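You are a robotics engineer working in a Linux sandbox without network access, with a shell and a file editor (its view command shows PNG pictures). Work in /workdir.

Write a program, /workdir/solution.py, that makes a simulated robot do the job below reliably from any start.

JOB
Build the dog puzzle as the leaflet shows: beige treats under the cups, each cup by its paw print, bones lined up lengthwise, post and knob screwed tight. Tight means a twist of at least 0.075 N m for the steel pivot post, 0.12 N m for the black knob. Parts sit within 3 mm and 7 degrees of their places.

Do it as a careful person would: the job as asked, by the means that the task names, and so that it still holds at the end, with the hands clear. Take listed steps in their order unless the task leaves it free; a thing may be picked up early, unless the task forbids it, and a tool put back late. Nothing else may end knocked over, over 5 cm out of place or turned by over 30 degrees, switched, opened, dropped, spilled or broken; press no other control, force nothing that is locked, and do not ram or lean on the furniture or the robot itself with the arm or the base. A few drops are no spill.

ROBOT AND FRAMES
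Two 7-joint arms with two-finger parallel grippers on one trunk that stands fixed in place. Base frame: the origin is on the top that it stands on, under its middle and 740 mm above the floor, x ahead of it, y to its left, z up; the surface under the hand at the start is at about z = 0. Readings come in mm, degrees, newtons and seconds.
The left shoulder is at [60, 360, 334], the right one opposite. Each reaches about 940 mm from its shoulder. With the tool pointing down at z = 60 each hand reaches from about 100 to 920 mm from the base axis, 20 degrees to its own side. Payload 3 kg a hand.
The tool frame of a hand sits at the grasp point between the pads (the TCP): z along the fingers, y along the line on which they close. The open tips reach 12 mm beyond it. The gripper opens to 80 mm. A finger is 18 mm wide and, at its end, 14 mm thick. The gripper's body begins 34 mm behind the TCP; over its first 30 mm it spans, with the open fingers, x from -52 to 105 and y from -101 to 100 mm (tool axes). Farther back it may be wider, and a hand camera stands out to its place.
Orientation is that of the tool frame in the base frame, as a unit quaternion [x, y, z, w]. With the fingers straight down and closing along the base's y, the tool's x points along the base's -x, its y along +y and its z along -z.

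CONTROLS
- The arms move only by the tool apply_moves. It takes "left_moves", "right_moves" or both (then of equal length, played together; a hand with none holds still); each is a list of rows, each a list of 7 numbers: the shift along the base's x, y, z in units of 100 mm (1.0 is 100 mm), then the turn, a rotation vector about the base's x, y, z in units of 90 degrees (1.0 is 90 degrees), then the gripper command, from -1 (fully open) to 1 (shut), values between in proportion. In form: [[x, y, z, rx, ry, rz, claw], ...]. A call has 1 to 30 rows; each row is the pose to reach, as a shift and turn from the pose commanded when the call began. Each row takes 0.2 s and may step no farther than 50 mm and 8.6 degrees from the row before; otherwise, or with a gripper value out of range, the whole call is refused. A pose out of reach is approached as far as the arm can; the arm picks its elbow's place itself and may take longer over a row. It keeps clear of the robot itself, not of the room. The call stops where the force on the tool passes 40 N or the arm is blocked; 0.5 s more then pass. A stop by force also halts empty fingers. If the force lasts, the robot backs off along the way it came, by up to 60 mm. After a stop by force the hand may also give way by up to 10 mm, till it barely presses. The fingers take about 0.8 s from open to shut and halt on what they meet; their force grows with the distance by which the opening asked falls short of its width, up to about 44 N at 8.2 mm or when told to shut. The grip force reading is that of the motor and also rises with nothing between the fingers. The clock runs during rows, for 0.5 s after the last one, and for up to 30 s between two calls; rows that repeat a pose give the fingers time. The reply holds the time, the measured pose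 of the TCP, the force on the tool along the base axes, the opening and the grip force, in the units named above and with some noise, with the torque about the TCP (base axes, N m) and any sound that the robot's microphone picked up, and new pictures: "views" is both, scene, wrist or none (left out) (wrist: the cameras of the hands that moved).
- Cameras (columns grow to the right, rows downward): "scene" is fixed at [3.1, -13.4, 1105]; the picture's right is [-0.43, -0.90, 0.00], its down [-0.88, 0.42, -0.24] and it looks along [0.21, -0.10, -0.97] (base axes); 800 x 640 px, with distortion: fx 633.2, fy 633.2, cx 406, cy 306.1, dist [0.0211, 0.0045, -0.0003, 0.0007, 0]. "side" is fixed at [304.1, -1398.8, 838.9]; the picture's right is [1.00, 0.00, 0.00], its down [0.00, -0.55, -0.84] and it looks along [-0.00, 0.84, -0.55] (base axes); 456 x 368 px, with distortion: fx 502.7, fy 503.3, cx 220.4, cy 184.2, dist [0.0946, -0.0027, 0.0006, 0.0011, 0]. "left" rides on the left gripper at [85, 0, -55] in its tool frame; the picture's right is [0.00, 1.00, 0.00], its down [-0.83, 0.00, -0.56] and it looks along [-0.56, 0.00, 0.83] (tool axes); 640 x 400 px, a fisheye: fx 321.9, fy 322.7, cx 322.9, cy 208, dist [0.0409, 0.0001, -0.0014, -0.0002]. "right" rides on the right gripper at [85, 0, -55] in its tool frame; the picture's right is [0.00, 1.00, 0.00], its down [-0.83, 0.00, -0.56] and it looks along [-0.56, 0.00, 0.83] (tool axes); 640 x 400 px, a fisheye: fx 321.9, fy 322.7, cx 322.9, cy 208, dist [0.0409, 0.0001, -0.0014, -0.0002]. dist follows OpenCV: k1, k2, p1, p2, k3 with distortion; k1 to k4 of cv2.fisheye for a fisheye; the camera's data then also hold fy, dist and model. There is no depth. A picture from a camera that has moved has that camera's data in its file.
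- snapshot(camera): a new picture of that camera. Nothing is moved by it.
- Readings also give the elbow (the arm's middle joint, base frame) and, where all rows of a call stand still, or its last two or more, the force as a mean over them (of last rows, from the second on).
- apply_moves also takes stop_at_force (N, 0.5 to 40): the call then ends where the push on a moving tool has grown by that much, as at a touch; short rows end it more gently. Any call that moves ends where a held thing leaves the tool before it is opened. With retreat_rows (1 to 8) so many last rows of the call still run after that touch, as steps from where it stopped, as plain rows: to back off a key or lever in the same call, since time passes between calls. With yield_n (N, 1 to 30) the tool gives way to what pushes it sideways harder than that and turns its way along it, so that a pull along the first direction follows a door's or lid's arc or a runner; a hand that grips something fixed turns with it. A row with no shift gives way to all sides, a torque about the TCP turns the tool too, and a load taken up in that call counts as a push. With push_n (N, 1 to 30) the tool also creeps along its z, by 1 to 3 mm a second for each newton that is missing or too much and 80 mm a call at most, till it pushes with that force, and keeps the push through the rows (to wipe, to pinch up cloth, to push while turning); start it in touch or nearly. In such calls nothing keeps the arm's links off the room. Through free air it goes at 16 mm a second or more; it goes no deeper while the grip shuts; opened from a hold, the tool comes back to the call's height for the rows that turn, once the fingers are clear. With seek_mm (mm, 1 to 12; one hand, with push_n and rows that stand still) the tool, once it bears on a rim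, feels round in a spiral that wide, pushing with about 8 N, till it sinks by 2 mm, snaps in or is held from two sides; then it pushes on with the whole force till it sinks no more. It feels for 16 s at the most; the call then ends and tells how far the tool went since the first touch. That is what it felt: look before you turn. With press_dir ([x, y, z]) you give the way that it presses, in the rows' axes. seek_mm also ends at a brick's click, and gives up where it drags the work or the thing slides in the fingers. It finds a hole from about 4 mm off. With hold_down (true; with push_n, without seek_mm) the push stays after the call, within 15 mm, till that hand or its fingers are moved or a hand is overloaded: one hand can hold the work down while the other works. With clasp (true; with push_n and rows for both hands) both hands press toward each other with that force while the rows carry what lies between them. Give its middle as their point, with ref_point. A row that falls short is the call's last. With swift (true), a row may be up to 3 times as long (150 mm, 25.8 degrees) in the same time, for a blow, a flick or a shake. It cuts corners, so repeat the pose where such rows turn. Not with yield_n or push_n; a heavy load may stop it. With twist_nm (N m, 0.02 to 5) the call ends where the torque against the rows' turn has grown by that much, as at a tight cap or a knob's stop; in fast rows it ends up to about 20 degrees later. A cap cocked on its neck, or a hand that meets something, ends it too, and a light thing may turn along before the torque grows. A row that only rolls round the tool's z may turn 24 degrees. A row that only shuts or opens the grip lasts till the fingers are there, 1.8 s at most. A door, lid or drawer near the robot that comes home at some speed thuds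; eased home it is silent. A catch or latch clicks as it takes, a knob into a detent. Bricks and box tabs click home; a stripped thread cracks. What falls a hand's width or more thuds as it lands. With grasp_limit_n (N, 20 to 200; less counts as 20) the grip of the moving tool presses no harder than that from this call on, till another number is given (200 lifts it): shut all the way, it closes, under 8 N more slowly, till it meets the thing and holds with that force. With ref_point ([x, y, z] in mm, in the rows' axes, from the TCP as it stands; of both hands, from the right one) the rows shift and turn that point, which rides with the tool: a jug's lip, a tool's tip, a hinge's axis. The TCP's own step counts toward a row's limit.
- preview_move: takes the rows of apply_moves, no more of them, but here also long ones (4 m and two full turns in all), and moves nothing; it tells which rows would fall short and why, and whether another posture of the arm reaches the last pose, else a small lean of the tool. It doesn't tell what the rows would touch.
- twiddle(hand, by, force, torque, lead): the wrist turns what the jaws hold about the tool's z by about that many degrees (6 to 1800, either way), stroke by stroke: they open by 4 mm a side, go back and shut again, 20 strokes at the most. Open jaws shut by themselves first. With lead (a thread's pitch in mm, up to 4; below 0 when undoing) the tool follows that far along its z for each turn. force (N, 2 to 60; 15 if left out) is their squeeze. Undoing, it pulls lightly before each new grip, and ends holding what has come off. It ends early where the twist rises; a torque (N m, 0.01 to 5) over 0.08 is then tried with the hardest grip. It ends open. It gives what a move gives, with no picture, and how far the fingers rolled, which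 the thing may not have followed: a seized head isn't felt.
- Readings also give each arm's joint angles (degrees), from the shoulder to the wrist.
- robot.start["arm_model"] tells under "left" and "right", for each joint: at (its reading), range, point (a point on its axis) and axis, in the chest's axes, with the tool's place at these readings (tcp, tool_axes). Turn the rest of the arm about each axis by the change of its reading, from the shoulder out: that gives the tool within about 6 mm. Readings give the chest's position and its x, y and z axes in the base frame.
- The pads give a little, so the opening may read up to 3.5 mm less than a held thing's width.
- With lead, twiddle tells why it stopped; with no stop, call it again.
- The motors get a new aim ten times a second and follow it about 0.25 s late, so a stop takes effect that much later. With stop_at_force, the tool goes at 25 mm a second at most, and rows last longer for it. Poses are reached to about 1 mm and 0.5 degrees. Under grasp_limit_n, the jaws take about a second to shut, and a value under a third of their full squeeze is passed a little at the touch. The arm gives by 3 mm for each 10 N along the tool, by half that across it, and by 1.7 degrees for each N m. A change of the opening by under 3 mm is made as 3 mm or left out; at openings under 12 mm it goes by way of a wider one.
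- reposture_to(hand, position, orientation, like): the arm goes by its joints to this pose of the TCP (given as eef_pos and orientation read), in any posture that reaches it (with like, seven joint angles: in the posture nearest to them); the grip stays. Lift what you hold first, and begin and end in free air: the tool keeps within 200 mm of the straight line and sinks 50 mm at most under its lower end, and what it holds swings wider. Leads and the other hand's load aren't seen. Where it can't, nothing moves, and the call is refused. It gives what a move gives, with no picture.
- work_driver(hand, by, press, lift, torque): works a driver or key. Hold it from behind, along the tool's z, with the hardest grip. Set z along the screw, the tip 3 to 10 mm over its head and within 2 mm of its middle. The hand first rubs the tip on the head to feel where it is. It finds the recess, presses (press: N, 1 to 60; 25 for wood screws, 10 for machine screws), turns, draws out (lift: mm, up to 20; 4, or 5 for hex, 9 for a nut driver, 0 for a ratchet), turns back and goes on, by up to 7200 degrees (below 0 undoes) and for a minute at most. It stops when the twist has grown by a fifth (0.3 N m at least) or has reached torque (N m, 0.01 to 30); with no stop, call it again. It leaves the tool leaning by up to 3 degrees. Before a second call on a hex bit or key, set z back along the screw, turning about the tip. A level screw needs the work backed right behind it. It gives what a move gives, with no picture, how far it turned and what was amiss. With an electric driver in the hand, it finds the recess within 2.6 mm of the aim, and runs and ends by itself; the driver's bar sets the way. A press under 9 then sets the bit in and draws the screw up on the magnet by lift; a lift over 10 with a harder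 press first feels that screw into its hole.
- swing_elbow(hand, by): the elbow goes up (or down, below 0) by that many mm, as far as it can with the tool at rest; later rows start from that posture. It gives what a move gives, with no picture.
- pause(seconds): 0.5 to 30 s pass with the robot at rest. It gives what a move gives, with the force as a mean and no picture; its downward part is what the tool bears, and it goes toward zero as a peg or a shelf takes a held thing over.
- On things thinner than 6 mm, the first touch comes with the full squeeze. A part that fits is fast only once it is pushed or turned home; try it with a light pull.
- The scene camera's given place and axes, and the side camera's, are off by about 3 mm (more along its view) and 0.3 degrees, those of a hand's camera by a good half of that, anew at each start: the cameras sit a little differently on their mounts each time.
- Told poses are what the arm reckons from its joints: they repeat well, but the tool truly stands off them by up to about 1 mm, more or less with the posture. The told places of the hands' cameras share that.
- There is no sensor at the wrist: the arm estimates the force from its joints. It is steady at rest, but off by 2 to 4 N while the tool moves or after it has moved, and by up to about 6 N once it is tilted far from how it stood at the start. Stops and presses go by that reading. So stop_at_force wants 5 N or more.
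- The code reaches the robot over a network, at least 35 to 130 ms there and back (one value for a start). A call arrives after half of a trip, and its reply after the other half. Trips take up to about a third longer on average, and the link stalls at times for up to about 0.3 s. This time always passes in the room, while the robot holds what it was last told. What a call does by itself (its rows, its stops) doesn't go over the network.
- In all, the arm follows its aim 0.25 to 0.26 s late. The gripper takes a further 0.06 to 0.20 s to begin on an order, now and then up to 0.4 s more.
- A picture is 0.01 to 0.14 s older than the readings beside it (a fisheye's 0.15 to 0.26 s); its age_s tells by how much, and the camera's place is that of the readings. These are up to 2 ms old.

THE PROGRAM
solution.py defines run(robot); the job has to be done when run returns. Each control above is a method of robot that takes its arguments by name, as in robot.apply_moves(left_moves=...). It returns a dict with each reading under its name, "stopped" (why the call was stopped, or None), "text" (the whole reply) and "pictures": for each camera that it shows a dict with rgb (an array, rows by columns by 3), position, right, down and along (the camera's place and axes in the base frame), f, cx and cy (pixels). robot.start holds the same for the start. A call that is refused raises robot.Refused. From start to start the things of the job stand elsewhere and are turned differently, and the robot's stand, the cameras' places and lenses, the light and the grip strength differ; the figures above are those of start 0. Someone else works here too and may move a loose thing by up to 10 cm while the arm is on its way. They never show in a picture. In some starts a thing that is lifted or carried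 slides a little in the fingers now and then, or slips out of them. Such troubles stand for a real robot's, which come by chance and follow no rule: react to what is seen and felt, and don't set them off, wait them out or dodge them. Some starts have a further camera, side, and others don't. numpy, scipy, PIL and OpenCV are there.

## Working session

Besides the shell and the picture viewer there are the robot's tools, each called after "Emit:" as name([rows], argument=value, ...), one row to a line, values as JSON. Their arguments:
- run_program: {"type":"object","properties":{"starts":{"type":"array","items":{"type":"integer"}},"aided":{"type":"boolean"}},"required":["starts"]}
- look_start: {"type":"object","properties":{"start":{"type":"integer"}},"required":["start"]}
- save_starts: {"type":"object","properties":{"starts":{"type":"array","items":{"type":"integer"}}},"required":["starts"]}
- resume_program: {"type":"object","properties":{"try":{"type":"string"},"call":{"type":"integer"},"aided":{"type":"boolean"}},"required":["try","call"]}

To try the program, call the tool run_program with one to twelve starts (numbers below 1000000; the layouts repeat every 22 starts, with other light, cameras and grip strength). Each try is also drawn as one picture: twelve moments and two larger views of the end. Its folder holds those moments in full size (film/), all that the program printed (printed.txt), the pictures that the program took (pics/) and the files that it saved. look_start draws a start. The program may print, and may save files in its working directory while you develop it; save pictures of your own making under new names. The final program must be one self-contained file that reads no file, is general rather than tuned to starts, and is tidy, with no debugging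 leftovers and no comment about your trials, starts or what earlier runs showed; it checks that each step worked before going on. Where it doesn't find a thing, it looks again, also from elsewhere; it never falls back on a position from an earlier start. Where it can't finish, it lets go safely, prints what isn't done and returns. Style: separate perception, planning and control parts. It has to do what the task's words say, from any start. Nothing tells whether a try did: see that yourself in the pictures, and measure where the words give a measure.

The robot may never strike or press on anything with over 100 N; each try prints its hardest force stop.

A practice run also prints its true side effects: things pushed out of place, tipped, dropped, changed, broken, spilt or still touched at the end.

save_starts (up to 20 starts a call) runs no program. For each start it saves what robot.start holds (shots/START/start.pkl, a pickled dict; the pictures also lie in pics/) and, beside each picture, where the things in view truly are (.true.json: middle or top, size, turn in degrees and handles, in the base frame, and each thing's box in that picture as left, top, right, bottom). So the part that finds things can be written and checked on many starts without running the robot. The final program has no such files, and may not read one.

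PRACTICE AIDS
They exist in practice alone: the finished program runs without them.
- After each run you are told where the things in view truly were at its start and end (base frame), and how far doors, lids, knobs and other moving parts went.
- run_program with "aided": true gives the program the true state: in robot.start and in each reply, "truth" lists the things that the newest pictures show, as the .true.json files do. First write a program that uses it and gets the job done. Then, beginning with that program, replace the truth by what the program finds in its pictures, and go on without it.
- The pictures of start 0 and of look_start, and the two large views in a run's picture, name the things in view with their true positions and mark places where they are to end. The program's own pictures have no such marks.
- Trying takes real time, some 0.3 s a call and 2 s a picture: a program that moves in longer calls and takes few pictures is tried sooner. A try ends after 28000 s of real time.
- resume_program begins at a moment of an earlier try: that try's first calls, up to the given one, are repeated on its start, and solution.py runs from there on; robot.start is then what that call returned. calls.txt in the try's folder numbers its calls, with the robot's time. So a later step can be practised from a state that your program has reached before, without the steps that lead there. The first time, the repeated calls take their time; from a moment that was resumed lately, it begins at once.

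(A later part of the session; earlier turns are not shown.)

Emit:
run_program(starts=[1120,1121,1122,1123,1124,1125,1126,1127,1128,1129,1130,1131])

```text
start 1120: the program ran to its end; ended at 947 s after 378 calls; force stops 0; side effects: none; picture: runs/098_start1120/film.png
truly, at the start (base frame, mm): puzzle board middle [323.0, -21.0, 15.0], turned -92.0 degrees; beige dog treat middle [202.0, 205.0, 8.0], turned -115.0 degrees; red hiding cup middle [460.0, 469.0, 26.0], turned 16.0 degrees; beige dog treat middle [114.0, 224.0, 8.0], turned -20.0 degrees; blue hiding cup middle [348.0, 353.0, 26.0], turned 153.0 degrees; beige dog treat middle [282.0, 220.0, 8.0], turned -72.0 degrees; yellow hiding cup middle [458.0, 149.0, 26.0], turned -77.0 degrees; beige dog treat middle [178.0, 298.0, 8.0], turned -95.0 degrees; green hiding cup middle [566.0, 267.0, 26.0], turned 1.0 degrees; orange treat bone middle [179.0, -256.0, 11.0], turned 164.0 degrees; brown dog treat middle [385.0, 174.0, 8.0], turned 78.0 degrees; brown dog treat middle [340.0, 254.0, 8.0], turned 90.0 degrees; teal treat bone middle [310.0, -305.0, 11.0], turned -83.0 degrees; brown dog treat middle [572.0, 195.0, 8.0], turned -35.0 degrees; brown dog treat middle [435.0, 290.0, 8.0], turned -65.0 degrees; white cover bone middle [412.0, -300.0, 8.0], turned -110.0 degrees
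truly, at the end (base frame, mm): puzzle board middle [322.0, -22.0, 15.0], turned -93.0 degrees; beige dog treat middle [370.0, 99.0, 22.0], turned -133.0 degrees; red hiding cup middle [285.0, 103.0, 49.0], turned -62.0 degrees; beige dog treat middle [275.0, -141.0, 22.0], turned 82.0 degrees; blue hiding cup middle [370.0, 98.0, 49.0], turned -165.0 degrees; beige dog treat middle [286.0, 103.0, 22.0], turned -61.0 degrees; yellow hiding cup middle [274.0, -141.0, 49.0], turned -81.0 degrees; beige dog treat middle [358.0, -145.0, 22.0], turned -158.0 degrees; green hiding cup middle [357.0, -145.0, 49.0], turned -32.0 degrees; orange treat bone middle [322.0, -21.0, 56.0], turned -92.0 degrees; brown dog treat middle [323.0, 30.0, 57.0], turned -59.0 degrees; brown dog treat middle [320.0, -72.0, 56.0], turned -168.0 degrees; teal treat bone middle [322.0, -22.0, 77.0], turned -93.0 degrees; brown dog treat middle [321.0, -72.0, 77.0], turned -37.0 degrees; brown dog treat middle [325.0, 30.0, 78.0], turned -97.0 degrees; white cover bone middle [322.0, -21.0, 95.0], turned -92.0 degrees
the part slipped out of the fingers
the part slipped out of the fingers

start 1121: the program ran to its end; ended at 967 s after 372 calls; force stops 0; side effects: none; picture: runs/098_start1121/film.png
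truly, at the start (base frame, mm): puzzle board middle [303.0, -211.0, 15.0], turned -100.0 degrees; beige dog treat middle [121.0, -50.0, 8.0], turned -70.0 degrees; red hiding cup middle [362.0, 225.0, 26.0], turned 112.0 degrees; beige dog treat middle [243.0, 52.0, 8.0], turned -114.0 degrees; blue hiding cup middle [278.0, 200.0, 26.0], turned 109.0 degrees; beige dog treat middle [370.0, -6.0, 8.0], turned -98.0 degrees; yellow hiding cup middle [568.0, -120.0, 26.0], turned -97.0 degrees; beige dog treat middle [222.0, 98.0, 8.0], turned -82.0 degrees; green hiding cup middle [554.0, 146.0, 26.0], turned -76.0 degrees; orange treat bone middle [132.0, -530.0, 11.0], turned 5.0 degrees; brown dog treat middle [439.0, 15.0, 8.0], turned -114.0 degrees; brown dog treat middle [315.0, 121.0, 8.0], turned 168.0 degrees; teal treat bone middle [276.0, -510.0, 11.0], turned -108.0 degrees; brown dog treat middle [567.0, 30.0, 8.0], turned -27.0 degrees; brown dog treat middle [424.0, 104.0, 8.0], turned 52.0 degrees; white cover bone middle [447.0, -526.0, 8.0], turned -1.0 degrees
truly, at the end (base frame, mm): puzzle board middle [302.0, -210.0, 15.0], turned -100.0 degrees; red hiding cup middle [282.0, -83.0, 49.0], turned 28.0 degrees; beige dog treat middle [364.0, -96.0, 22.0], turned -139.0 degrees; blue hiding cup middle [365.0, -97.0, 49.0], turned 55.0 degrees; beige dog treat middle [282.0, -83.0, 22.0], turned -108.0 degrees; yellow hiding cup middle [241.0, -324.0, 49.0], turned -167.0 degrees; beige dog treat middle [323.0, -337.0, 22.0], turned 14.0 degrees; green hiding cup middle [323.0, -338.0, 49.0], turned -176.0 degrees; orange treat bone middle [302.0, -210.0, 56.0], turned 81.0 degrees; brown dog treat middle [311.0, -162.0, 57.0], turned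 177.0 degrees; brown dog treat middle [293.0, -258.0, 56.0], turned 159.0 degrees; teal treat bone middle [303.0, -210.0, 76.0], turned 80.0 degrees; brown dog treat middle [293.0, -260.0, 77.0], turned -36.0 degrees; brown dog treat middle [311.0, -160.0, 78.0], turned -3.0 degrees; white cover bone middle [302.0, -211.0, 94.0], turned 80.0 degrees; grey spacer middle [302.0, -210.0, 38.0], turned 95.0 degrees

start 1122: the program ran to its end; ended at 970 s after 377 calls; force stops 0; side effects: none; picture: runs/098_start1122/film.png
truly, at the start (base frame, mm): puzzle board middle [318.0, -225.0, 15.0], turned -89.0 degrees; beige dog treat middle [156.0, -66.0, 8.0], turned 114.0 degrees; red hiding cup middle [368.0, 162.0, 26.0], turned 21.0 degrees; beige dog treat middle [112.0, 7.0, 8.0], turned -60.0 degrees; blue hiding cup middle [220.0, 182.0, 26.0], turned -44.0 degrees; beige dog treat middle [353.0, -1.0, 8.0], turned -104.0 degrees; yellow hiding cup middle [507.0, -106.0, 26.0], turned 54.0 degrees; beige dog treat middle [346.0, 66.0, 8.0], turned -170.0 degrees; green hiding cup middle [637.0, 49.0, 26.0], turned -67.0 degrees; orange treat bone middle [112.0, -528.0, 11.0], turned 80.0 degrees; brown dog treat middle [240.0, -15.0, 8.0], turned 23.0 degrees; brown dog treat middle [261.0, 65.0, 8.0], turned -113.0 degrees; teal treat bone middle [301.0, -509.0, 11.0], turned -54.0 degrees; brown dog treat middle [522.0, -11.0, 8.0], turned -147.0 degrees; brown dog treat middle [572.0, -52.0, 8.0], turned -173.0 degrees; white cover bone middle [414.0, -480.0, 8.0], turned -90.0 degrees
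truly, at the end (base frame, mm): puzzle board middle [318.0, -226.0, 15.0], turned -89.0 degrees; beige dog treat middle [273.0, -104.0, 22.0], turned 115.0 degrees; red hiding cup middle [274.0, -105.0, 49.0], turned 22.0 degrees; beige dog treat middle [279.0, -348.0, 22.0], turned -29.0 degrees; blue hiding cup middle [358.0, -103.0, 49.0], turned -58.0 degrees; beige dog treat middle [358.0, -103.0, 22.0], turned -103.0 degrees; yellow hiding cup middle [279.0, -348.0, 49.0], turned 40.0 degrees; beige dog treat middle [363.0, -346.0, 22.0], turned -109.0 degrees; green hiding cup middle [362.0, -347.0, 49.0], turned -141.0 degrees; orange treat bone middle [319.0, -225.0, 56.0], turned -89.0 degrees; brown dog treat middle [318.0, -175.0, 57.0], turned -1.0 degrees; brown dog treat middle [317.0, -175.0, 78.0], turned 174.0 degrees; teal treat bone middle [318.0, -226.0, 77.0], turned 91.0 degrees; brown dog treat middle [320.0, -276.0, 56.0], turned -86.0 degrees; brown dog treat middle [319.0, -277.0, 77.0], turned 144.0 degrees; white cover bone middle [319.0, -226.0, 95.0], turned 91.0 degrees

start 1123: the program ran to its end; ended at 955 s after 380 calls; force stops 0; side effects: none; picture: runs/098_start1123/film.png
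truly, at the start (base frame, mm): puzzle board middle [279.0, -220.0, 15.0], turned -95.0 degrees; beige dog treat middle [160.0, 55.0, 8.0], turned 12.0 degrees; red hiding cup middle [317.0, 238.0, 26.0], turned -97.0 degrees; beige dog treat middle [166.0, 4.0, 8.0], turned 159.0 degrees; blue hiding cup middle [125.0, 117.0, 26.0], turned -77.0 degrees; beige dog treat middle [264.0, -12.0, 8.0], turned -146.0 degrees; yellow hiding cup middle [479.0, -77.0, 26.0], turned -14.0 degrees; beige dog treat middle [255.0, 98.0, 8.0], turned -68.0 degrees; green hiding cup middle [626.0, 59.0, 26.0], turned 128.0 degrees; orange treat bone middle [150.0, -521.0, 11.0], turned 31.0 degrees; brown dog treat middle [358.0, 42.0, 8.0], turned -84.0 degrees; brown dog treat middle [377.0, 143.0, 8.0], turned 88.0 degrees; teal treat bone middle [338.0, -493.0, 11.0], turned -98.0 degrees; brown dog treat middle [470.0, 5.0, 8.0], turned -148.0 degrees; brown dog treat middle [500.0, 74.0, 8.0], turned 145.0 degrees; white cover bone middle [448.0, -507.0, 8.0], turned -68.0 degrees
truly, at the end (base frame, mm): puzzle board middle [279.0, -219.0, 15.0], turned -95.0 degrees; beige dog treat middle [225.0, -337.0, 22.0], turned 51.0 degrees; red hiding cup middle [248.0, -94.0, 49.0], turned 170.0 degrees; beige dog treat middle [332.0, -102.0, 22.0], turned 153.0 degrees; blue hiding cup middle [331.0, -101.0, 49.0], turned -158.0 degrees; beige dog treat middle [248.0, -93.0, 22.0], turned -151.0 degrees; yellow hiding cup middle [226.0, -337.0, 49.0], turned -79.0 degrees; beige dog treat middle [309.0, -345.0, 22.0], turned 1.0 degrees; green hiding cup middle [309.0, -345.0, 49.0], turned 48.0 degrees; orange treat bone middle [279.0, -218.0, 56.0], turned -96.0 degrees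; brown dog treat middle [284.0, -168.0, 56.0], turned -135.0 degrees; brown dog treat middle [273.0, -268.0, 78.0], turned 97.0 degrees; teal treat bone middle [278.0, -218.0, 77.0], turned 84.0 degrees; brown dog treat middle [274.0, -268.0, 57.0], turned -79.0 degrees; brown dog treat middle [283.0, -168.0, 77.0], turned 110.0 degrees; white cover bone middle [279.0, -219.0, 95.0], turned -95.0 degrees
the red cup isn't between the fingers

start 1124: the program ran to its end; ended at 900 s after 356 calls; force stops 0; side effects: none; picture: runs/098_start1124/film.png
truly, at the start (base frame, mm): puzzle board middle [279.0, -247.0, 15.0], turned 91.0 degrees; beige dog treat middle [111.0, -55.0, 8.0], turned -96.0 degrees; red hiding cup middle [360.0, 124.0, 26.0], turned -100.0 degrees; beige dog treat middle [244.0, 24.0, 8.0], turned -138.0 degrees; blue hiding cup middle [168.0, 211.0, 26.0], turned -144.0 degrees; beige dog treat middle [362.0, -37.0, 8.0], turned 51.0 degrees; yellow hiding cup middle [435.0, -133.0, 26.0], turned -155.0 degrees; beige dog treat middle [240.0, 87.0, 8.0], turned 164.0 degrees; green hiding cup middle [510.0, 154.0, 26.0], turned -95.0 degrees; orange treat bone middle [193.0, -550.0, 11.0], turned 144.0 degrees; brown dog treat middle [472.0, -49.0, 8.0], turned -97.0 degrees; brown dog treat middle [389.0, 56.0, 8.0], turned 118.0 degrees; teal treat bone middle [341.0, -534.0, 11.0], turned 91.0 degrees; brown dog treat middle [414.0, -24.0, 8.0], turned 94.0 degrees; brown dog treat middle [563.0, -15.0, 8.0], turned 42.0 degrees; white cover bone middle [429.0, -485.0, 8.0], turned -91.0 degrees
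truly, at the end (base frame, mm): puzzle board middle [279.0, -246.0, 15.0], turned 91.0 degrees; beige dog treat middle [238.0, -369.0, 22.0], turned -110.0 degrees; red hiding cup middle [323.0, -368.0, 49.0], turned -40.0 degrees; beige dog treat middle [320.0, -123.0, 22.0], turned -107.0 degrees; blue hiding cup middle [238.0, -369.0, 49.0], turned -38.0 degrees; beige dog treat middle [322.0, -368.0, 22.0], turned 51.0 degrees; yellow hiding cup middle [319.0, -124.0, 49.0], turned -155.0 degrees; beige dog treat middle [235.0, -124.0, 22.0], turned -166.0 degrees; green hiding cup middle [236.0, -124.0, 49.0], turned 175.0 degrees; orange treat bone middle [279.0, -246.0, 56.0], turned -89.0 degrees; brown dog treat middle [278.0, -195.0, 57.0], turned -156.0 degrees; brown dog treat middle [281.0, -298.0, 77.0], turned 43.0 degrees; teal treat bone middle [279.0, -246.0, 76.0], turned -90.0 degrees; brown dog treat middle [280.0, -296.0, 56.0], turned 35.0 degrees; brown dog treat middle [279.0, -195.0, 78.0], turned -2.0 degrees; white cover bone middle [279.0, -245.0, 94.0], turned 90.0 degrees

start 1125: the program ran to its end; ended at 895 s after 364 calls; force stops 0; side effects: none; picture: runs/098_start1125/film.png
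truly, at the start (base frame, mm): puzzle board middle [300.0, -184.0, 15.0], turned -86.0 degrees; beige dog treat middle [152.0, -88.0, 8.0], turned -67.0 degrees; red hiding cup middle [340.0, 177.0, 26.0], turned -107.0 degrees; beige dog treat middle [244.0, 110.0, 8.0], turned -151.0 degrees; blue hiding cup middle [152.0, 61.0, 26.0], turned 170.0 degrees; beige dog treat middle [247.0, 17.0, 8.0], turned -94.0 degrees; yellow hiding cup middle [497.0, -90.0, 26.0], turned -1.0 degrees; beige dog treat middle [402.0, 63.0, 8.0], turned -94.0 degrees; green hiding cup middle [374.0, 283.0, 26.0], turned 7.0 degrees; orange treat bone middle [217.0, -517.0, 11.0], turned 116.0 degrees; brown dog treat middle [426.0, 18.0, 8.0], turned -92.0 degrees; brown dog treat middle [454.0, 93.0, 8.0], turned 54.0 degrees; teal treat bone middle [337.0, -463.0, 11.0], turned -100.0 degrees; brown dog treat middle [594.0, -65.0, 8.0], turned 139.0 degrees; brown dog treat middle [554.0, 4.0, 8.0], turned -53.0 degrees; white cover bone middle [432.0, -505.0, 8.0], turned -87.0 degrees
truly, at the end (base frame, mm): puzzle board middle [300.0, -185.0, 15.0], turned -86.0 degrees; beige dog treat middle [267.0, -310.0, 22.0], turned -18.0 degrees; red hiding cup middle [250.0, -65.0, 49.0], turned -179.0 degrees; beige dog treat middle [351.0, -303.0, 22.0], turned -101.0 degrees; blue hiding cup middle [333.0, -59.0, 49.0], turned 114.0 degrees; beige dog treat middle [250.0, -66.0, 22.0], turned -90.0 degrees; yellow hiding cup middle [267.0, -309.0, 49.0], turned -42.0 degrees; beige dog treat middle [333.0, -60.0, 22.0], turned -120.0 degrees; green hiding cup middle [351.0, -304.0, 49.0], turned 42.0 degrees; orange treat bone middle [300.0, -185.0, 56.0], turned -86.0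 degrees; teal treat bone middle [300.0, -184.0, 77.0], turned 94.0 degrees; white cover bone middle [301.0, -184.0, 95.0], turned 94.0 degrees; grey spacer middle [299.0, -185.0, 38.0], turned -96.0 degrees; brass collar middle [301.0, -185.0, 110.0], turned -109.0 degrees; steel pivot post middle [300.0, -185.0, 73.0], turned -60.0 degrees; black knob middle [300.0, -185.0, 133.0], turned 176.0 degrees

start 1126: the program ran to its end; ended at 1057 s after 420 calls; force stops 0; side effects: none; picture: runs/098_start1126/film.png
truly, at the start (base frame, mm): puzzle board middle [257.0, 181.0, 15.0], turned 89.0 degrees; beige dog treat middle [188.0, 377.0, 8.0], turned 138.0 degrees; red hiding cup middle [318.0, 570.0, 26.0], turned -77.0 degrees; beige dog treat middle [149.0, 477.0, 8.0], turned -141.0 degrees; blue hiding cup middle [132.0, 587.0, 26.0], turned 16.0 degrees; beige dog treat middle [241.0, 419.0, 8.0], turned -47.0 degrees; yellow hiding cup middle [425.0, 359.0, 26.0], turned -111.0 degrees; beige dog treat middle [283.0, 481.0, 8.0], turned -108.0 degrees; green hiding cup middle [532.0, 568.0, 26.0], turned 165.0 degrees; orange treat bone middle [210.0, -105.0, 11.0], turned 80.0 degrees; brown dog treat middle [357.0, 391.0, 8.0], turned -80.0 degrees; brown dog treat middle [356.0, 439.0, 8.0], turned 144.0 degrees; teal treat bone middle [305.0, -137.0, 11.0], turned -98.0 degrees; brown dog treat middle [516.0, 343.0, 8.0], turned 75.0 degrees; brown dog treat middle [452.0, 542.0, 8.0], turned -93.0 degrees; white cover bone middle [434.0, -200.0, 8.0], turned -31.0 degrees
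truly, at the end (base frame, mm): puzzle board middle [256.0, 181.0, 15.0], turned 89.0 degrees; beige dog treat middle [215.0, 304.0, 22.0], turned 73.0 degrees; red hiding cup middle [296.0, 59.0, 49.0], turned 58.0 degrees; beige dog treat middle [300.0, 303.0, 22.0], turned -141.0 degrees; blue hiding cup middle [212.0, 59.0, 49.0], turned -89.0 degrees; beige dog treat middle [213.0, 60.0, 22.0], turned 27.0 degrees; yellow hiding cup middle [299.0, 302.0, 49.0], turned -83.0 degrees; beige dog treat middle [296.0, 59.0, 22.0], turned -124.0 degrees; green hiding cup middle [215.0, 304.0, 49.0], turned -166.0 degrees; orange treat bone middle [256.0, 181.0, 56.0], turned 89.0 degrees; brown dog treat middle [255.0, 130.0, 56.0], turned -51.0 degrees; brown dog treat middle [256.0, 233.0, 57.0], turned -22.0 degrees; teal treat bone middle [256.0, 181.0, 77.0], turned -91.0 degrees; brown dog treat middle [254.0, 131.0, 77.0], turned 132.0 degrees; brown dog treat middle [256.0, 233.0, 78.0], turned -169.0 degrees; white cover bone middle [256.0, 180.0, 95.0], turned 89.0 degrees
the white bone isn't between the fingers

start 1127: the program ran to its end; ended at 907 s after 360 calls; force stops 0; side effects: none; picture: runs/098_start1127/film.png
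truly, at the start (base frame, mm): puzzle board middle [260.0, -185.0, 15.0], turned -84.0 degrees; beige dog treat middle [117.0, -33.0, 8.0], turned -7.0 degrees; red hiding cup middle [320.0, 203.0, 26.0], turned -80.0 degrees; beige dog treat middle [256.0, 107.0, 8.0], turned -122.0 degrees; blue hiding cup middle [124.0, 177.0, 26.0], turned -170.0 degrees; beige dog treat middle [247.0, 36.0, 8.0], turned -60.0 degrees; yellow hiding cup middle [436.0, -138.0, 26.0], turned 71.0 degrees; beige dog treat middle [320.0, 67.0, 8.0], turned -111.0 degrees; green hiding cup middle [478.0, 161.0, 26.0], turned -162.0 degrees; orange treat bone middle [207.0, -457.0, 11.0], turned -39.0 degrees; brown dog treat middle [355.0, 15.0, 8.0], turned -90.0 degrees; brown dog treat middle [310.0, 122.0, 8.0], turned -110.0 degrees; teal treat bone middle [334.0, -447.0, 11.0], turned -95.0 degrees; brown dog treat middle [527.0, -35.0, 8.0], turned 14.0 degrees; brown dog treat middle [481.0, 68.0, 8.0], turned -64.0 degrees; white cover bone middle [405.0, -633.0, 8.0], turned -33.0 degrees
truly, at the end (base frame, mm): puzzle board middle [258.0, -182.0, 15.0], turned -83.0 degrees; red hiding cup middle [202.0, -66.0, 49.0], turned -74.0 degrees; beige dog treat middle [313.0, -299.0, 22.0], turned -86.0 degrees; blue hiding cup middle [286.0, -57.0, 49.0], turned -149.0 degrees; beige dog treat middle [285.0, -56.0, 22.0], turned -68.0 degrees; yellow hiding cup middle [230.0, -309.0, 49.0], turned 2.0 degrees; beige dog treat middle [229.0, -309.0, 22.0], turned 165.0 degrees; green hiding cup middle [314.0, -298.0, 49.0], turned 100.0 degrees; orange treat bone middle [258.0, -182.0, 56.0], turned 97.0 degrees; brown dog treat middle [253.0, -131.0, 56.0], turned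 -143.0 degrees; brown dog treat middle [252.0, -131.0, 77.0], turned -163.0 degrees; teal treat bone middle [258.0, -182.0, 77.0], turned 97.0 degrees; brown dog treat middle [265.0, -232.0, 57.0], turned 66.0 degrees; brown dog treat middle [263.0, -232.0, 78.0], turned -132.0 degrees; white cover bone middle [258.0, -183.0, 95.0], turned 97.0 degrees; grey spacer middle [257.0, -182.0, 38.0], turned -148.0 degrees

start 1128: the program ran to its end; ended at 941 s after 381 calls; force stops 0; side effects: none; picture: runs/098_start1128/film.png
truly, at the start (base frame, mm): puzzle board middle [285.0, -228.0, 15.0], turned -80.0 degrees; beige dog treat middle [180.0, 18.0, 8.0], turned -89.0 degrees; red hiding cup middle [328.0, 164.0, 26.0], turned -161.0 degrees; beige dog treat middle [372.0, -23.0, 8.0], turned 85.0 degrees; blue hiding cup middle [184.0, 182.0, 26.0], turned -113.0 degrees; beige dog treat middle [383.0, 45.0, 8.0], turned -89.0 degrees; yellow hiding cup middle [442.0, -249.0, 26.0], turned -15.0 degrees; beige dog treat middle [256.0, 15.0, 8.0], turned -114.0 degrees; green hiding cup middle [413.0, 233.0, 26.0], turned 114.0 degrees; orange treat bone middle [111.0, -509.0, 11.0], turned -126.0 degrees; brown dog treat middle [436.0, -24.0, 8.0], turned -36.0 degrees; brown dog treat middle [342.0, 100.0, 8.0], turned -99.0 degrees; teal treat bone middle [286.0, -523.0, 11.0], turned -99.0 degrees; brown dog treat middle [487.0, -176.0, 8.0], turned 107.0 degrees; brown dog treat middle [477.0, 27.0, 8.0], turned 28.0 degrees; white cover bone middle [452.0, -482.0, 8.0], turned 24.0 degrees
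truly, at the end (base frame, mm): puzzle board middle [285.0, -228.0, 15.0], turned -80.0 degrees; beige dog treat middle [264.0, -356.0, 22.0], turned -94.0 degrees; red hiding cup middle [222.0, -116.0, 49.0], turned -167.0 degrees; beige dog treat middle [306.0, -101.0, 22.0], turned 65.0 degrees; blue hiding cup middle [306.0, -101.0, 49.0], turned -102.0 degrees; beige dog treat middle [347.0, -342.0, 22.0], turned -49.0 degrees; yellow hiding cup middle [264.0, -356.0, 49.0], turned -56.0 degrees; beige dog treat middle [223.0, -115.0, 22.0], turned -120.0 degrees; green hiding cup middle [347.0, -342.0, 49.0], turned 150.0 degrees; orange treat bone middle [285.0, -228.0, 56.0], turned 100.0 degrees; brown dog treat middle [294.0, -277.0, 57.0], turned 34.0 degrees; brown dog treat middle [277.0, -178.0, 77.0], turned -149.0 degrees; teal treat bone middle [285.0, -228.0, 77.0], turned 100.0 degrees; brown dog treat middle [276.0, -178.0, 56.0], turned 57.0 degrees; brown dog treat middle [293.0, -279.0, 78.0], turned 23.0 degrees; white cover bone middle [286.0, -228.0, 95.0], turned 100.0 degrees
the right arm was stopped: stopped (right hand): the held thing left the tool; the commanded pose is now the measured one

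start 1129: the program ran to its end; ended at 944 s after 364 calls; force stops 0; side effects: none; picture: runs/098_start1129/film.png
truly, at the start (base frame, mm): puzzle board middle [286.0, -121.0, 15.0], turned -83.0 degrees; beige dog treat middle [206.0, 158.0, 8.0], turned 178.0 degrees; red hiding cup middle [319.0, 326.0, 26.0], turned -21.0 degrees; beige dog treat middle [250.0, 235.0, 8.0], turned -174.0 degrees; blue hiding cup middle [148.0, 216.0, 26.0], turned 173.0 degrees; beige dog treat middle [291.0, 84.0, 8.0], turned -115.0 degrees; yellow hiding cup middle [440.0, -27.0, 26.0], turned -77.0 degrees; beige dog treat middle [431.0, 74.0, 8.0], turned -73.0 degrees; green hiding cup middle [528.0, 230.0, 26.0], turned -138.0 degrees; orange treat bone middle [181.0, -475.0, 11.0], turned 162.0 degrees; brown dog treat middle [241.0, 111.0, 8.0], turned -89.0 degrees; brown dog treat middle [344.0, 96.0, 8.0], turned -101.0 degrees; teal treat bone middle [340.0, -443.0, 11.0], turned -100.0 degrees; brown dog treat middle [496.0, 132.0, 8.0], turned 174.0 degrees; brown dog treat middle [300.0, 205.0, 8.0], turned -55.0 degrees; white cover bone middle [435.0, -436.0, 8.0], turned 85.0 degrees
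truly, at the end (base frame, mm): puzzle board middle [284.0, -120.0, 15.0], turned -83.0 degrees; red hiding cup middle [230.0, -3.0, 49.0], turned 46.0 degrees; beige dog treat middle [341.0, -237.0, 22.0], turned -152.0 degrees; blue hiding cup middle [313.0, 6.0, 49.0], turned 165.0 degrees; beige dog treat middle [230.0, -3.0, 22.0], turned -109.0 degrees; yellow hiding cup middle [257.0, -246.0, 49.0], turned -86.0 degrees; beige dog treat middle [313.0, 7.0, 22.0], turned -52.0 degrees; green hiding cup middle [340.0, -236.0, 49.0], turned -161.0 degrees; orange treat bone middle [285.0, -120.0, 56.0], turned -83.0 degrees; brown dog treat middle [290.0, -170.0, 56.0], turned -157.0 degrees; brown dog treat middle [279.0, -67.0, 57.0], turned 116.0 degrees; teal treat bone middle [284.0, -120.0, 77.0], turned 96.0 degrees; brown dog treat middle [289.0, -171.0, 77.0], turned 165.0 degrees; brown dog treat middle [280.0, -68.0, 78.0], turned -42.0 degrees; white cover bone middle [284.0, -120.0, 95.0], turned 97.0 degrees; grey spacer middle [284.0, -120.0, 38.0], turned 142.0 degrees

start 1130: the program ran to its end; ended at 1112 s after 435 calls; force stops 0; side effects: none; picture: runs/098_start1130/film.png
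truly, at the start (base frame, mm): puzzle board middle [261.0, -222.0, 15.0], turned -87.0 degrees; beige dog treat middle [155.0, -20.0, 8.0], turned -15.0 degrees; red hiding cup middle [296.0, 145.0, 26.0], turned -104.0 degrees; beige dog treat middle [69.0, 73.0, 8.0], turned 148.0 degrees; blue hiding cup middle [81.0, 172.0, 26.0], turned -95.0 degrees; beige dog treat middle [283.0, 5.0, 8.0], turned 163.0 degrees; yellow hiding cup middle [427.0, -130.0, 26.0], turned 96.0 degrees; beige dog treat middle [322.0, 75.0, 8.0], turned -73.0 degrees; green hiding cup middle [603.0, 137.0, 26.0], turned -62.0 degrees; orange treat bone middle [191.0, -523.0, 11.0], turned -68.0 degrees; brown dog treat middle [338.0, 13.0, 8.0], turned -105.0 degrees; brown dog treat middle [361.0, 169.0, 8.0], turned 0.0 degrees; teal treat bone middle [315.0, -519.0, 11.0], turned -101.0 degrees; brown dog treat middle [584.0, -35.0, 8.0], turned 115.0 degrees; brown dog treat middle [458.0, 82.0, 8.0], turned -113.0 degrees; white cover bone middle [473.0, -504.0, 8.0], turned -67.0 degrees
truly, at the end (base frame, mm): puzzle board middle [260.0, -220.0, 15.0], turned -87.0 degrees; red hiding cup middle [211.0, -100.0, 49.0], turned -56.0 degrees; beige dog treat middle [309.0, -340.0, 22.0], turned 75.0 degrees; blue hiding cup middle [295.0, -96.0, 49.0], turned -76.0 degrees; beige dog treat middle [295.0, -96.0, 22.0], turned 151.0 degrees; yellow hiding cup middle [226.0, -345.0, 49.0], turned 31.0 degrees; beige dog treat middle [225.0, -344.0, 22.0], turned 141.0 degrees; green hiding cup middle [308.0, -340.0, 49.0], turned -149.0 degrees; orange treat bone middle [260.0, -220.0, 56.0], turned 93.0 degrees; brown dog treat middle [258.0, -170.0, 56.0], turned -177.0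 degrees; brown dog treat middle [262.0, -271.0, 78.0], turned -12.0 degrees; teal treat bone middle [260.0, -220.0, 77.0], turned 93.0 degrees; brown dog treat middle [263.0, -269.0, 57.0], turned 163.0 degrees; brown dog treat middle [257.0, -170.0, 77.0], turned -126.0 degrees; white cover bone middle [260.0, -220.0, 95.0], turned -87.0 degrees; grey spacer middle [260.0, -220.0, 38.0], turned -28.0 degrees
the part slipped out of the fingers
the left arm was stopped: stopped (left hand): the held thing left the tool; the commanded pose is now the measured one
the collar doesn't stay put
the left arm was stopped: stopped (left hand): the held thing left the tool; the commanded pose is now the measured one

start 1131: the program ran to its end; ended at 973 s after 381 calls; force stops 0; side effects: none; picture: runs/098_start1131/film.png
truly, at the start (base frame, mm): puzzle board middle [284.0, 186.0, 15.0], turned 96.0 degrees; beige dog treat middle [165.0, 387.0, 8.0], turned -107.0 degrees; red hiding cup middle [351.0, 669.0, 26.0], turned 18.0 degrees; beige dog treat middle [314.0, 522.0, 8.0], turned 87.0 degrees; blue hiding cup middle [212.0, 555.0, 26.0], turned -111.0 degrees; beige dog treat middle [272.0, 395.0, 8.0], turned 32.0 degrees; yellow hiding cup middle [463.0, 345.0, 26.0], turned 100.0 degrees; beige dog treat middle [239.0, 448.0, 8.0], turned -70.0 degrees; green hiding cup middle [596.0, 528.0, 26.0], turned -156.0 degrees; orange treat bone middle [122.0, -106.0, 11.0], turned -98.0 degrees; brown dog treat middle [381.0, 392.0, 8.0], turned -105.0 degrees; brown dog treat middle [438.0, 451.0, 8.0], turned 166.0 degrees; teal treat bone middle [322.0, -114.0, 11.0], turned -111.0 degrees; brown dog treat middle [502.0,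 463.0, 8.0], turned -94.0 degrees; brown dog treat middle [324.0, 441.0, 8.0], turned 28.0 degrees; white cover bone middle [431.0, -178.0, 8.0], turned -79.0 degrees
truly, at the end (base frame, mm): puzzle board middle [284.0, 186.0, 15.0], turned 96.0 degrees; beige dog treat middle [229.0, 303.0, 22.0], turned -89.0 degrees; red hiding cup middle [339.0, 69.0, 49.0], turned -111.0 degrees; beige dog treat middle [337.0, 67.0, 22.0], turned -87.0 degrees; blue hiding cup middle [254.0, 60.0, 49.0], turned -120.0 degrees; beige dog treat middle [254.0, 61.0, 22.0], turned -37.0 degrees; yellow hiding cup middle [313.0, 312.0, 49.0], turned -167.0 degrees; beige dog treat middle [313.0, 311.0, 22.0], turned -50.0 degrees; green hiding cup middle [229.0, 303.0, 49.0], turned -120.0 degrees; orange treat bone middle [284.0, 186.0, 56.0], turned -84.0 degrees; brown dog treat middle [289.0, 135.0, 57.0], turned -84.0 degrees; brown dog treat middle [292.0, 136.0, 78.0], turned 113.0 degrees; teal treat bone middle [284.0, 186.0, 77.0], turned -83.0 degrees; brown dog treat middle [277.0, 237.0, 77.0], turned -41.0 degrees; brown dog treat middle [280.0, 237.0, 56.0], turned -116.0 degrees; white cover bone middle [285.0, 186.0, 95.0], turned -84.0 degrees
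```

```bash
cd /workdir; N=9 python3 dev/sum.py 098 2>&1 | cut -c1-220 | head -80
```

```text
== 098_start1120
 5 blue cup |#110 t225 lower True 4.23 [-0.4 0.2 4.2] [0.1 -0.6 -0.3]
 5 blue cup |#110 t225 seek [-0.4 0.2 4.2]
 8 post     |#164 t398 twiddle True 396.00 [323.3, -22.2, 97.0]
 9 spacer   |#180 t424 lower True 37.38 [-0.3 0.1 37.4] [0.6 -0.7 1.6]
 9 spacer   |#180 t424 seek [-0.3 0.1 37.4]
 9 spacer   |#181 t425 lower True 36.98 [-0.4 -0.1 37.0] [1.4 -0.4 0.2]
 9 spacer   |#182 t429    stopped: stopped in row 3 (left hand): it sank and bears again, or is held from two sides; the commanded pose is now 
 9 spacer   |#182 t429 seek [-1.1 0.1 -1.4]
 10 orange b|#186 t434 plan orange bone [179.3 -255.2 0.0] left 10.03 163.68 (p=0, o=-57.0, s=0.0, k=0.0, tip=0.0, higher=0.0, wall=False) [39.
...
 17 collar  |#334 t714 SLIP apply_moves left [177.3 -78.9 45.3] from [177.3 -79.3 14.5] w 0.00
 17 collar  |#334 t714 PRINT the part slipped out of the fingers
== 098_start1121
 8 post     |#160 t317 lower True 3.44 [0.9 -0.1 3.4] [0.7 0.5 1.3]
 9 spacer   |#181 t438 lower True 36.13 [-0.0 -0.1 36.1] [-0.5 0.4 0.7]
 9 spacer   |#181 t438 seek [-0.0 -0.1 36.1]
 9 spacer   |#182 t439 lower True 35.63 [-0.0 0.1 35.6] [-1.3 0.3 -0.2]
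 9 spacer   |#183 t447    stopped: stopped in row 3 (left hand): it sank and bears again, or is held from two sides; the commanded pose is now 
 9 spacer   |#183 t447 seek [-0.5 1.0 -1.8]
 10 orange b|#187 t451 plan orange bone [132.6 -529.6 0.0] right 37.92 4.41 (p=-38, o=57.0, s=0.0, k=0.0, tip=0.0, higher=0.0, wall=False) [-41
 14 brown tr|#292 t649 rest brown treat [-0.7 2.9 3.9] 0.00 0.54 1.00
 18 knob    |#366 t958 twiddle True 710.00 [303.0, -210.0, 129.7]
== 098_start1122
 5 blue cup |#113 t241 lower True 4.78 [-0.1 0.1 4.8] [-1.3 0.9 1.6]
 5 blue cup |#113 t241 seek [-0.1 0.1 4.8]
 10 orange b|#187 t459 plan orange bone [111.7 -527.8 0.0] right 20.85 -99.81 (p=-38, o=57.0, s=0.0, k=0.0, tip=0.0, higher=0.0, wall=False) [-
== 098_start1123
 4 red cup  |#89 t195 bottom [316.0 238.4 0.1] 0.01 0.96 [-6.0 0.7 45.6]
 4 red cup  |#89 t195 PRINT the red cup isn't between the fingers
 10 orange b|#198 t461 plan orange bone [151.3 -520.6 0.0] right 40.32 -148.23 (p=-52, o=57.0, s=0.0, k=0.0, tip=0.0, higher=0.0, wall=False) [
== 098_start1124
 18 knob    |#339 t709 lower True 2.90 [-0.3 -0.3 2.9] [1.1 -0.7 1.6]
 18 knob    |#350 t892 twiddle True 710.00 [278.9, -246.6, 134.8]
== 098_start1125
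 4 red cup  |#92 t184 held [0.2 0.2 -5.6] [-0.2 0.1 -0.0] 0.86 0.83 20.80
 8 post     |#159 t298 held [0.5 0.3 -27.9] [-0.0 1.3 -0.0] 0.70 0.89 10.70
 9 spacer   |#190 t425 lower True 36.38 [-0.1 0.1 36.4] [-0.2 -1.2 1.3]
 9 spacer   |#190 t425 seek [-0.1 0.1 36.4]
 9 spacer   |#191 t426 lower True 36.28 [-0.1 0.1 36.3] [-0.3 -1.7 1.0]
 9 spacer   |#192 t432    stopped: stopped in row 3 (right hand): it sank and bears again, or is held from two sides; the commanded pose is now
 9 spacer   |#192 t432 seek [-0.4 -0.4 -5.3]
 10 orange b|#209 t460 lower True 39.22 [-0.2 -0.3 39.2] [4.2 -0.4 0.3]
 10 orange b|#209 t460 seek [-0.2 -0.3 39.2]
...
 16 white bo|#312 t642 seek [-0.3 0.1 29.7]
 18 knob    |#358 t887 twiddle True 710.00 [300.6, -184.5, 132.4]
== 098_start1126
 2 beige tre|#55 t125 plan beige treat [148.2 477.4 0.0] left 43.82 60.00 (p=-45, o=0.0, s=0.0, k=0.0, tip=0.0, higher=0.0, wall=False) [-55.2 
 2 beige tre|#60 t138 plan red cup [317.6 569.7 0.0] left 15.44 90.00 (p=-57, o=0, s=0.0, k=0.0, tip=0.0, higher=0.0, wall=False) [-54.4 16.2 -
 2 beige tre|#72 t165 rake [148.4 476.3 0.0] 0.47 [155.9 486.2 70.6] [198.5 520.3 49.1] 0.00
 2 beige tre|#94 t207 held [-0.2 0.1 3.0] [-0.1 -0.4 -0.0] 0.69 0.83 23.00
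 3 beige tre|#100 t216 plan red cup [318.1 570.5 0.0] left 17.05 60.00 (p=-64, o=0, s=0.0, k=0.0, tip=0.0, higher=0.0, wall=False) [-46.6 25.5 
 3 beige tre|#112 t240 rake [186.7 377.1 0.0] 0.47 [198.6 378.4 69.9] [249.5 398.2 48.4] 0.00
 6 yellow cu|#190 t387 held [-0.1 0.1 -3.3] [-0.0 -0.3 -0.0] 0.83 0.83 20.80
 12 brown tr|#292 t648 steer [2.3 -29.7 -1.0 24.9 8.5 52.5 161.6] [21.5 3.4 -28.7 -0.4 15.5 1.5 -9.5]
 12 brown tr|#294 t650 steer [2.7 -24.5 -1.8 22.8 9.0 49.3 161.8] [20.4 3.1 -27.1 -0.3 14.6 1.3 -9.0]
...
 17 collar  |#392 t823 seek [0.8 -1.5 1.9]
 18 knob    |#414 t1048 twiddle True 114.00 [256.2, 181.0, 135.7]
== 098_start1127
 8 post     |#165 t415 twiddle True 561.00 [257.6, -182.2, 100.2]
 8 post     |#168 t419 base board [-3.0 2.5 0.2] 0.21 0.90 0.56
 13 teal bon|#249 t560 steer [21.3 -41.2 -36.0 39.9 24.5 38.5 185.6] [-0.7 0.0 0.8 -0.0 -0.3 0.0 0.2]
 13 teal bon|#250 t560    pv: left hand would fall short: row 6 (row 6: joint 2, 7 at its end (1 is at the shoulder); short by 23.0 mm and 125.
 13 teal bon|#252 t561 steer [22.0 -37.1 -37.4 39.6 23.7 34.6 185.4] [-2.2 0.0 2.5 -0.0 -1.0 0.1 0.7]
 13 teal bon|#253 t561    pv: left hand would fall short: row 6 (row 6: joint 2, 7 at its end (1 is at the shoulder); short by 22.0 mm and 125.
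== 098_start1128
 7 green cup|#144 t287 held [-0.2 -0.3 -3.2] [0.1 -0.1 0.0] 0.73 0.80 20.70
 8 post     |#162 t318 lower True 7.65 [-0.1 0.3 7.7] [-0.3 0.7 1.1]
 8 post     |#162 t318 seek [-0.1 0.3 7.7]
 10 orange b|#187 t431 plan orange bone [112.7 -509.5 0.0] right 26.06 -125.90 (p=-45, o=57.0, s=0.0, k=0.0, tip=0.0, higher=0.0, wall=False) [
 13 teal bon|#271 t592 SLIP reposture_to right [307.0 -429.3 159.6] from [286.4 -523.0 147.7] w 0.00
 13 teal bon|#271 t592 PRINT the right arm was stopped: stopped (right hand): the held thing left the tool; the commanded pose is now the measu
 13 teal bon|#288 t621 lower True 42.72 [0.0 -0.3 42.7] [-0.7 -0.5 1.1]
 13 teal bon|#288 t621 seek [0.0 -0.3 42.7]
 17 collar  |#355 t744 lower True 2.82 [-1.0 -0.2 2.8] [-1.1 0.0 4.3]
== 098_start1129
 0 beige tre|#22 t63 seen [290.5 85.1 0.0] 0.72 10.37 False
 7 green cup|#132 t261 seen [528.3 230.5 0.0] 0.70 12.77 False
```

```bash
cd /workdir && sed -n '/STEP 17/,$p' runs/098_start1130/log.txt | cut -c1-210 | head -70
```

```text
#322 t690 STEP 17 collar
#322 t690 plan collar [403.2 2.0 0.0] left 3.30 -105.00 Grip(width=24, pitch=0, offset=0.0, side=0.0, skew=0.0, tip=0.0, higher=0.0, wall=False) [46.2 17.3 -0.0 138.0 0.1 24.7 -58.9] -116.63 direct
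#326 t698 seen [403.6 2.0 0.0] 0.69 0.36 False
#328 t702 bottom [403.8 2.0 0.3] 0.78 1.00 [0.3 0.2 14.8]
#329 t704 grip 22.90 30.80
#332 t708 SLIP reposture_to left [370.3 -88.9 123.1] from [403.5 2.3 90.1] w 0.00
#332 t708 PRINT the left arm was stopped: stopped (left hand): the held thing left the tool; the commanded pose is now the measured one
#335 t712 plan collar [433.8 -65.7 0.0] left 33.83 -134.39 Grip(width=24, pitch=16, offset=np.float64(0.0), side=0.0, skew=0, tip=-66, higher=0.0, wall=False) [49.7 25.9 -3.3 122.2 31.2 35.3 -113.8] -120.00 [44
#337 t721 seen [434.5 -67.2 0.0] 0.42 1.70 False
#337 t721 plan collar [434.5 -67.2 0.0] left 34.26 166.72 Grip(width=24, pitch=16, offset=np.float64(0.0), side=0.0, skew=0, tip=-66, higher=0.0, wall=False) [47.3 30.4 -0.7 111.9 11.5 51.8 -154.9] -120.00 [445
#339 t730 seen [434.7 -65.8 0.0] 0.58 1.37 False
#339 t730 plan collar [434.7 -65.8 0.0] left 33.73 -129.29 Grip(width=24, pitch=16, offset=np.float64(0.0), side=0.0, skew=0, tip=-66, higher=0.0, wall=False) [50.3 25.7 -3.6 123.0 32.8 33.6 -110.1] -120.00 [44
#341 t738 seen [434.1 -67.0 0.0] 0.43 1.31 False
#341 t738 plan collar [434.1 -67.0 0.0] left 46.20 166.39 Grip(width=24, pitch=-31, offset=np.float64(0.0), side=0.0, skew=180, tip=57, higher=0.0, wall=False) [45.9 24.5 0.1 127.3 -85.5 16.1 -66.1] 165.00 [445
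#343 t748 seen [435.7 -66.6 0.0] 0.60 1.67 False
#343 t748 plan collar [435.7 -66.6 0.0] left 34.65 -129.50 Grip(width=24, pitch=16, offset=np.float64(0.0), side=0.0, skew=0, tip=-66, higher=0.0, wall=False) [50.2 25.9 -3.6 122.7 32.6 33.7 -110.2] -120.00 [44
#345 t757 seen [434.7 -66.4 0.0] 0.46 1.04 False
#345 t757 plan collar [434.7 -66.4 0.0] left 35.27 112.57 Grip(width=24, pitch=16, offset=np.float64(0.0), side=0.0, skew=0, tip=-66, higher=0.0, wall=False) [49.6 31.1 0.3 110.3 -6.1 54.1 -193.2] -120.00 [445.
#347 t766 seen [434.7 -66.0 0.0] 0.59 0.44 False
#347 t766 plan collar [434.7 -66.0 0.0] left 42.46 -132.69 Grip(width=24, pitch=-45, offset=np.float64(0.0), side=0.0, skew=180, tip=71, higher=0.0, wall=False) [58.8 33.5 1.1 111.0 -49.9 63.2 -38.2] -135.00 [4
#350 t778 seen [435.7 -66.1 0.0] 0.53 0.99 False
#350 t778 plan collar [435.7 -66.1 0.0] left 34.21 -130.44 Grip(width=24, pitch=16, offset=np.float64(0.0), side=0.0, skew=0, tip=-66, higher=0.0, wall=False) [50.1 25.9 -3.5 122.6 32.4 34.1 -110.9] -120.00 [44
#353 t786 seen [435.1 -66.2 0.0] 0.50 0.54 False
#353 t786 plan collar [435.1 -66.2 0.0] left 36.36 -128.37 Grip(width=24, pitch=-45, offset=np.float64(0.0), side=0.0, skew=180, tip=71, higher=0.0, wall=False) [58.9 34.7 1.0 108.7 -46.8 65.8 -37.3] -135.00 [4
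#356 t796 seen [434.1 -65.2 0.0] 0.51 1.45 False
#356 t796 plan collar [434.1 -65.2 0.0] left 34.18 -131.01 Grip(width=24, pitch=16, offset=np.float64(0.0), side=0.0, skew=0, tip=-66, higher=0.0, wall=False) [50.1 25.7 -3.5 122.9 32.3 34.1 -111.4] -120.00 [44
#359 t804 seen [434.5 -67.7 0.0] 0.45 2.57 False
#359 t804 PRINT the collar doesn't stay put
#362 t810 plan collar [433.9 -65.8 0.0] left 33.33 -121.64 Grip(width=24, pitch=16, offset=np.float64(0.0), side=0.0, skew=0, tip=-66, higher=0.0, wall=False) [51.6 25.2 -4.3 124.4 35.3 30.8 -104.5] -105.00 [44
#364 t819 seen [434.9 -65.7 0.0] 0.51 1.00 False
#366 t826 bottom [434.2 -67.1 -1.0] 0.88 1.00 [2.8 0.7 16.4]
#367 t827 grip 22.60 31.00
#369 t830 held [0.2 0.3 -0.2] [-0.1 -0.5 0.0] 0.76 0.74 22.60
#372 t835 held [0.4 -0.1 -0.4] [0.0 1.4 -0.0] 0.89 0.73 22.60
#374 t841 lower True -0.63 [0.1 -0.2 -0.6] [1.4 -0.6 1.1]
#377 t845 plan collar [443.3 -22.3 0.0] left 0.91 -30.00 Grip(width=24, pitch=0, offset=0.0, side=0.0, skew=0.0, tip=0.0, higher=0.0, wall=False) [45.0 22.5 -0.0 128.9 0.0 28.6 14.9] -71.63 direct
#380 t850 seen [443.4 -22.9 0.0] 0.70 0.63 False
#382 t857 bottom [443.6 -23.0 -0.2] 0.88 1.00 [-0.1 -0.4 15.3]
#383 t858 grip 22.60 31.60
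#386 t862 SLIP reposture_to left [347.7 -154.3 147.6] from [443.1 -22.5 90.5] w 0.00
#386 t862 PRINT the left arm was stopped: stopped (left hand): the held thing left the tool; the commanded pose is now the measured one
#394 t875 plan collar [369.5 -137.6 0.0] left 2.13 180.00 Grip(width=24, pitch=0, offset=0.0, side=0.0, skew=0.0, tip=0.0, higher=0.0, wall=False) [58.1 27.9 -0.0 119.3 0.0 32.9 -121.9] 168.37 direct
#396 t882 seen [369.1 -137.8 0.0] 0.77 0.39 False
#398 t889 bottom [368.7 -137.8 -0.7] 0.91 0.86 [-0.1 -0.1 14.9]
#399 t890 grip 22.90 31.10
#403 t895 held [-0.7 -0.3 -0.3] [0.1 0.6 0.0] 0.94 0.72 22.90
#403 t895 base board [-0.2 0.9 0.4] -0.19 0.98 0.41
#406 t900 lower True 13.89 [-0.2 -0.1 13.9] [0.4 0.4 0.5]
#406 t900 seek [-0.2 -0.1 13.9]
#407 t902 lower True 13.39 [0.0 0.1 13.4] [0.3 -0.1 -0.1]
#408 t908    stopped: stopped in row 3 (left hand): it sank and bears again, or is held from two sides; the commanded pose is now the measured one
#408 t908 seek [-1.4 1.2 -0.9]
#409 t909 lower False -0.91 [-1.3 0.9 -0.9] [0.4 0.9 4.8]
#412 t913 base board [-0.1 0.5 0.2] -0.02 0.98 0.38
#412 t913 rest collar [-1.3 0.5 -2.4] 0.00 0.77 1.00
#412 t913 STEP 18 knob
#412 t913 plan knob [421.0 -224.9 0.0] left 0.56 -165.00 Grip(width=33, pitch=0, offset=0.0, side=0.0, skew=0.0, tip=0.0, higher=0.0, wall=False) [58.3 41.8 -0.0 93.9 0.0 44.4 -106.7] 168.15 direct
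#414 t916 seen [421.4 -225.1 0.0] 0.62 0.44 False
#416 t921 bottom [421.8 -225.1 0.8] 0.79 1.00 [0.9 -0.2 15.5]
#417 t922 grip 34.00 30.50
#421 t928 held [-1.0 -0.3 -1.1] [0.1 -0.1 0.0] 0.91 0.78 34.00
#421 t928 base board [-0.1 0.1 0.6] 0.01 0.99 0.45
#424 t933 lower True 0.67 [-0.4 -0.3 0.7] [0.6 1.0 1.3]
#427 t988 twiddle False 720.00 None [259.7 -220.4 139.9] 168.18 [38.5 30.7 34.3 112.5 -25.3 43.9 -104.2]
#428 t1041 twiddle False 720.00 None [260.6 -220.5 136.7] 168.06 [32.7 33.4 40.5 112.5 -32.0 44.5 -100.0]
#429 t1103 twiddle True 683.00 the twist at the wrist rose to the torque asked for [259.9 -220.3 133.7] -130.20 [40.7 30.6 31.8 112.9 -24.5 42.4 -42.9]
#432 t1107 base board [0.2 0.0 0.2] 0.07 0.96 0.38
#432 t1107 rest knob [0.3 0.1 0.9] 0.00 0.88 1.00
#435 t1112 END real 1743.67 cpu 135.17
```

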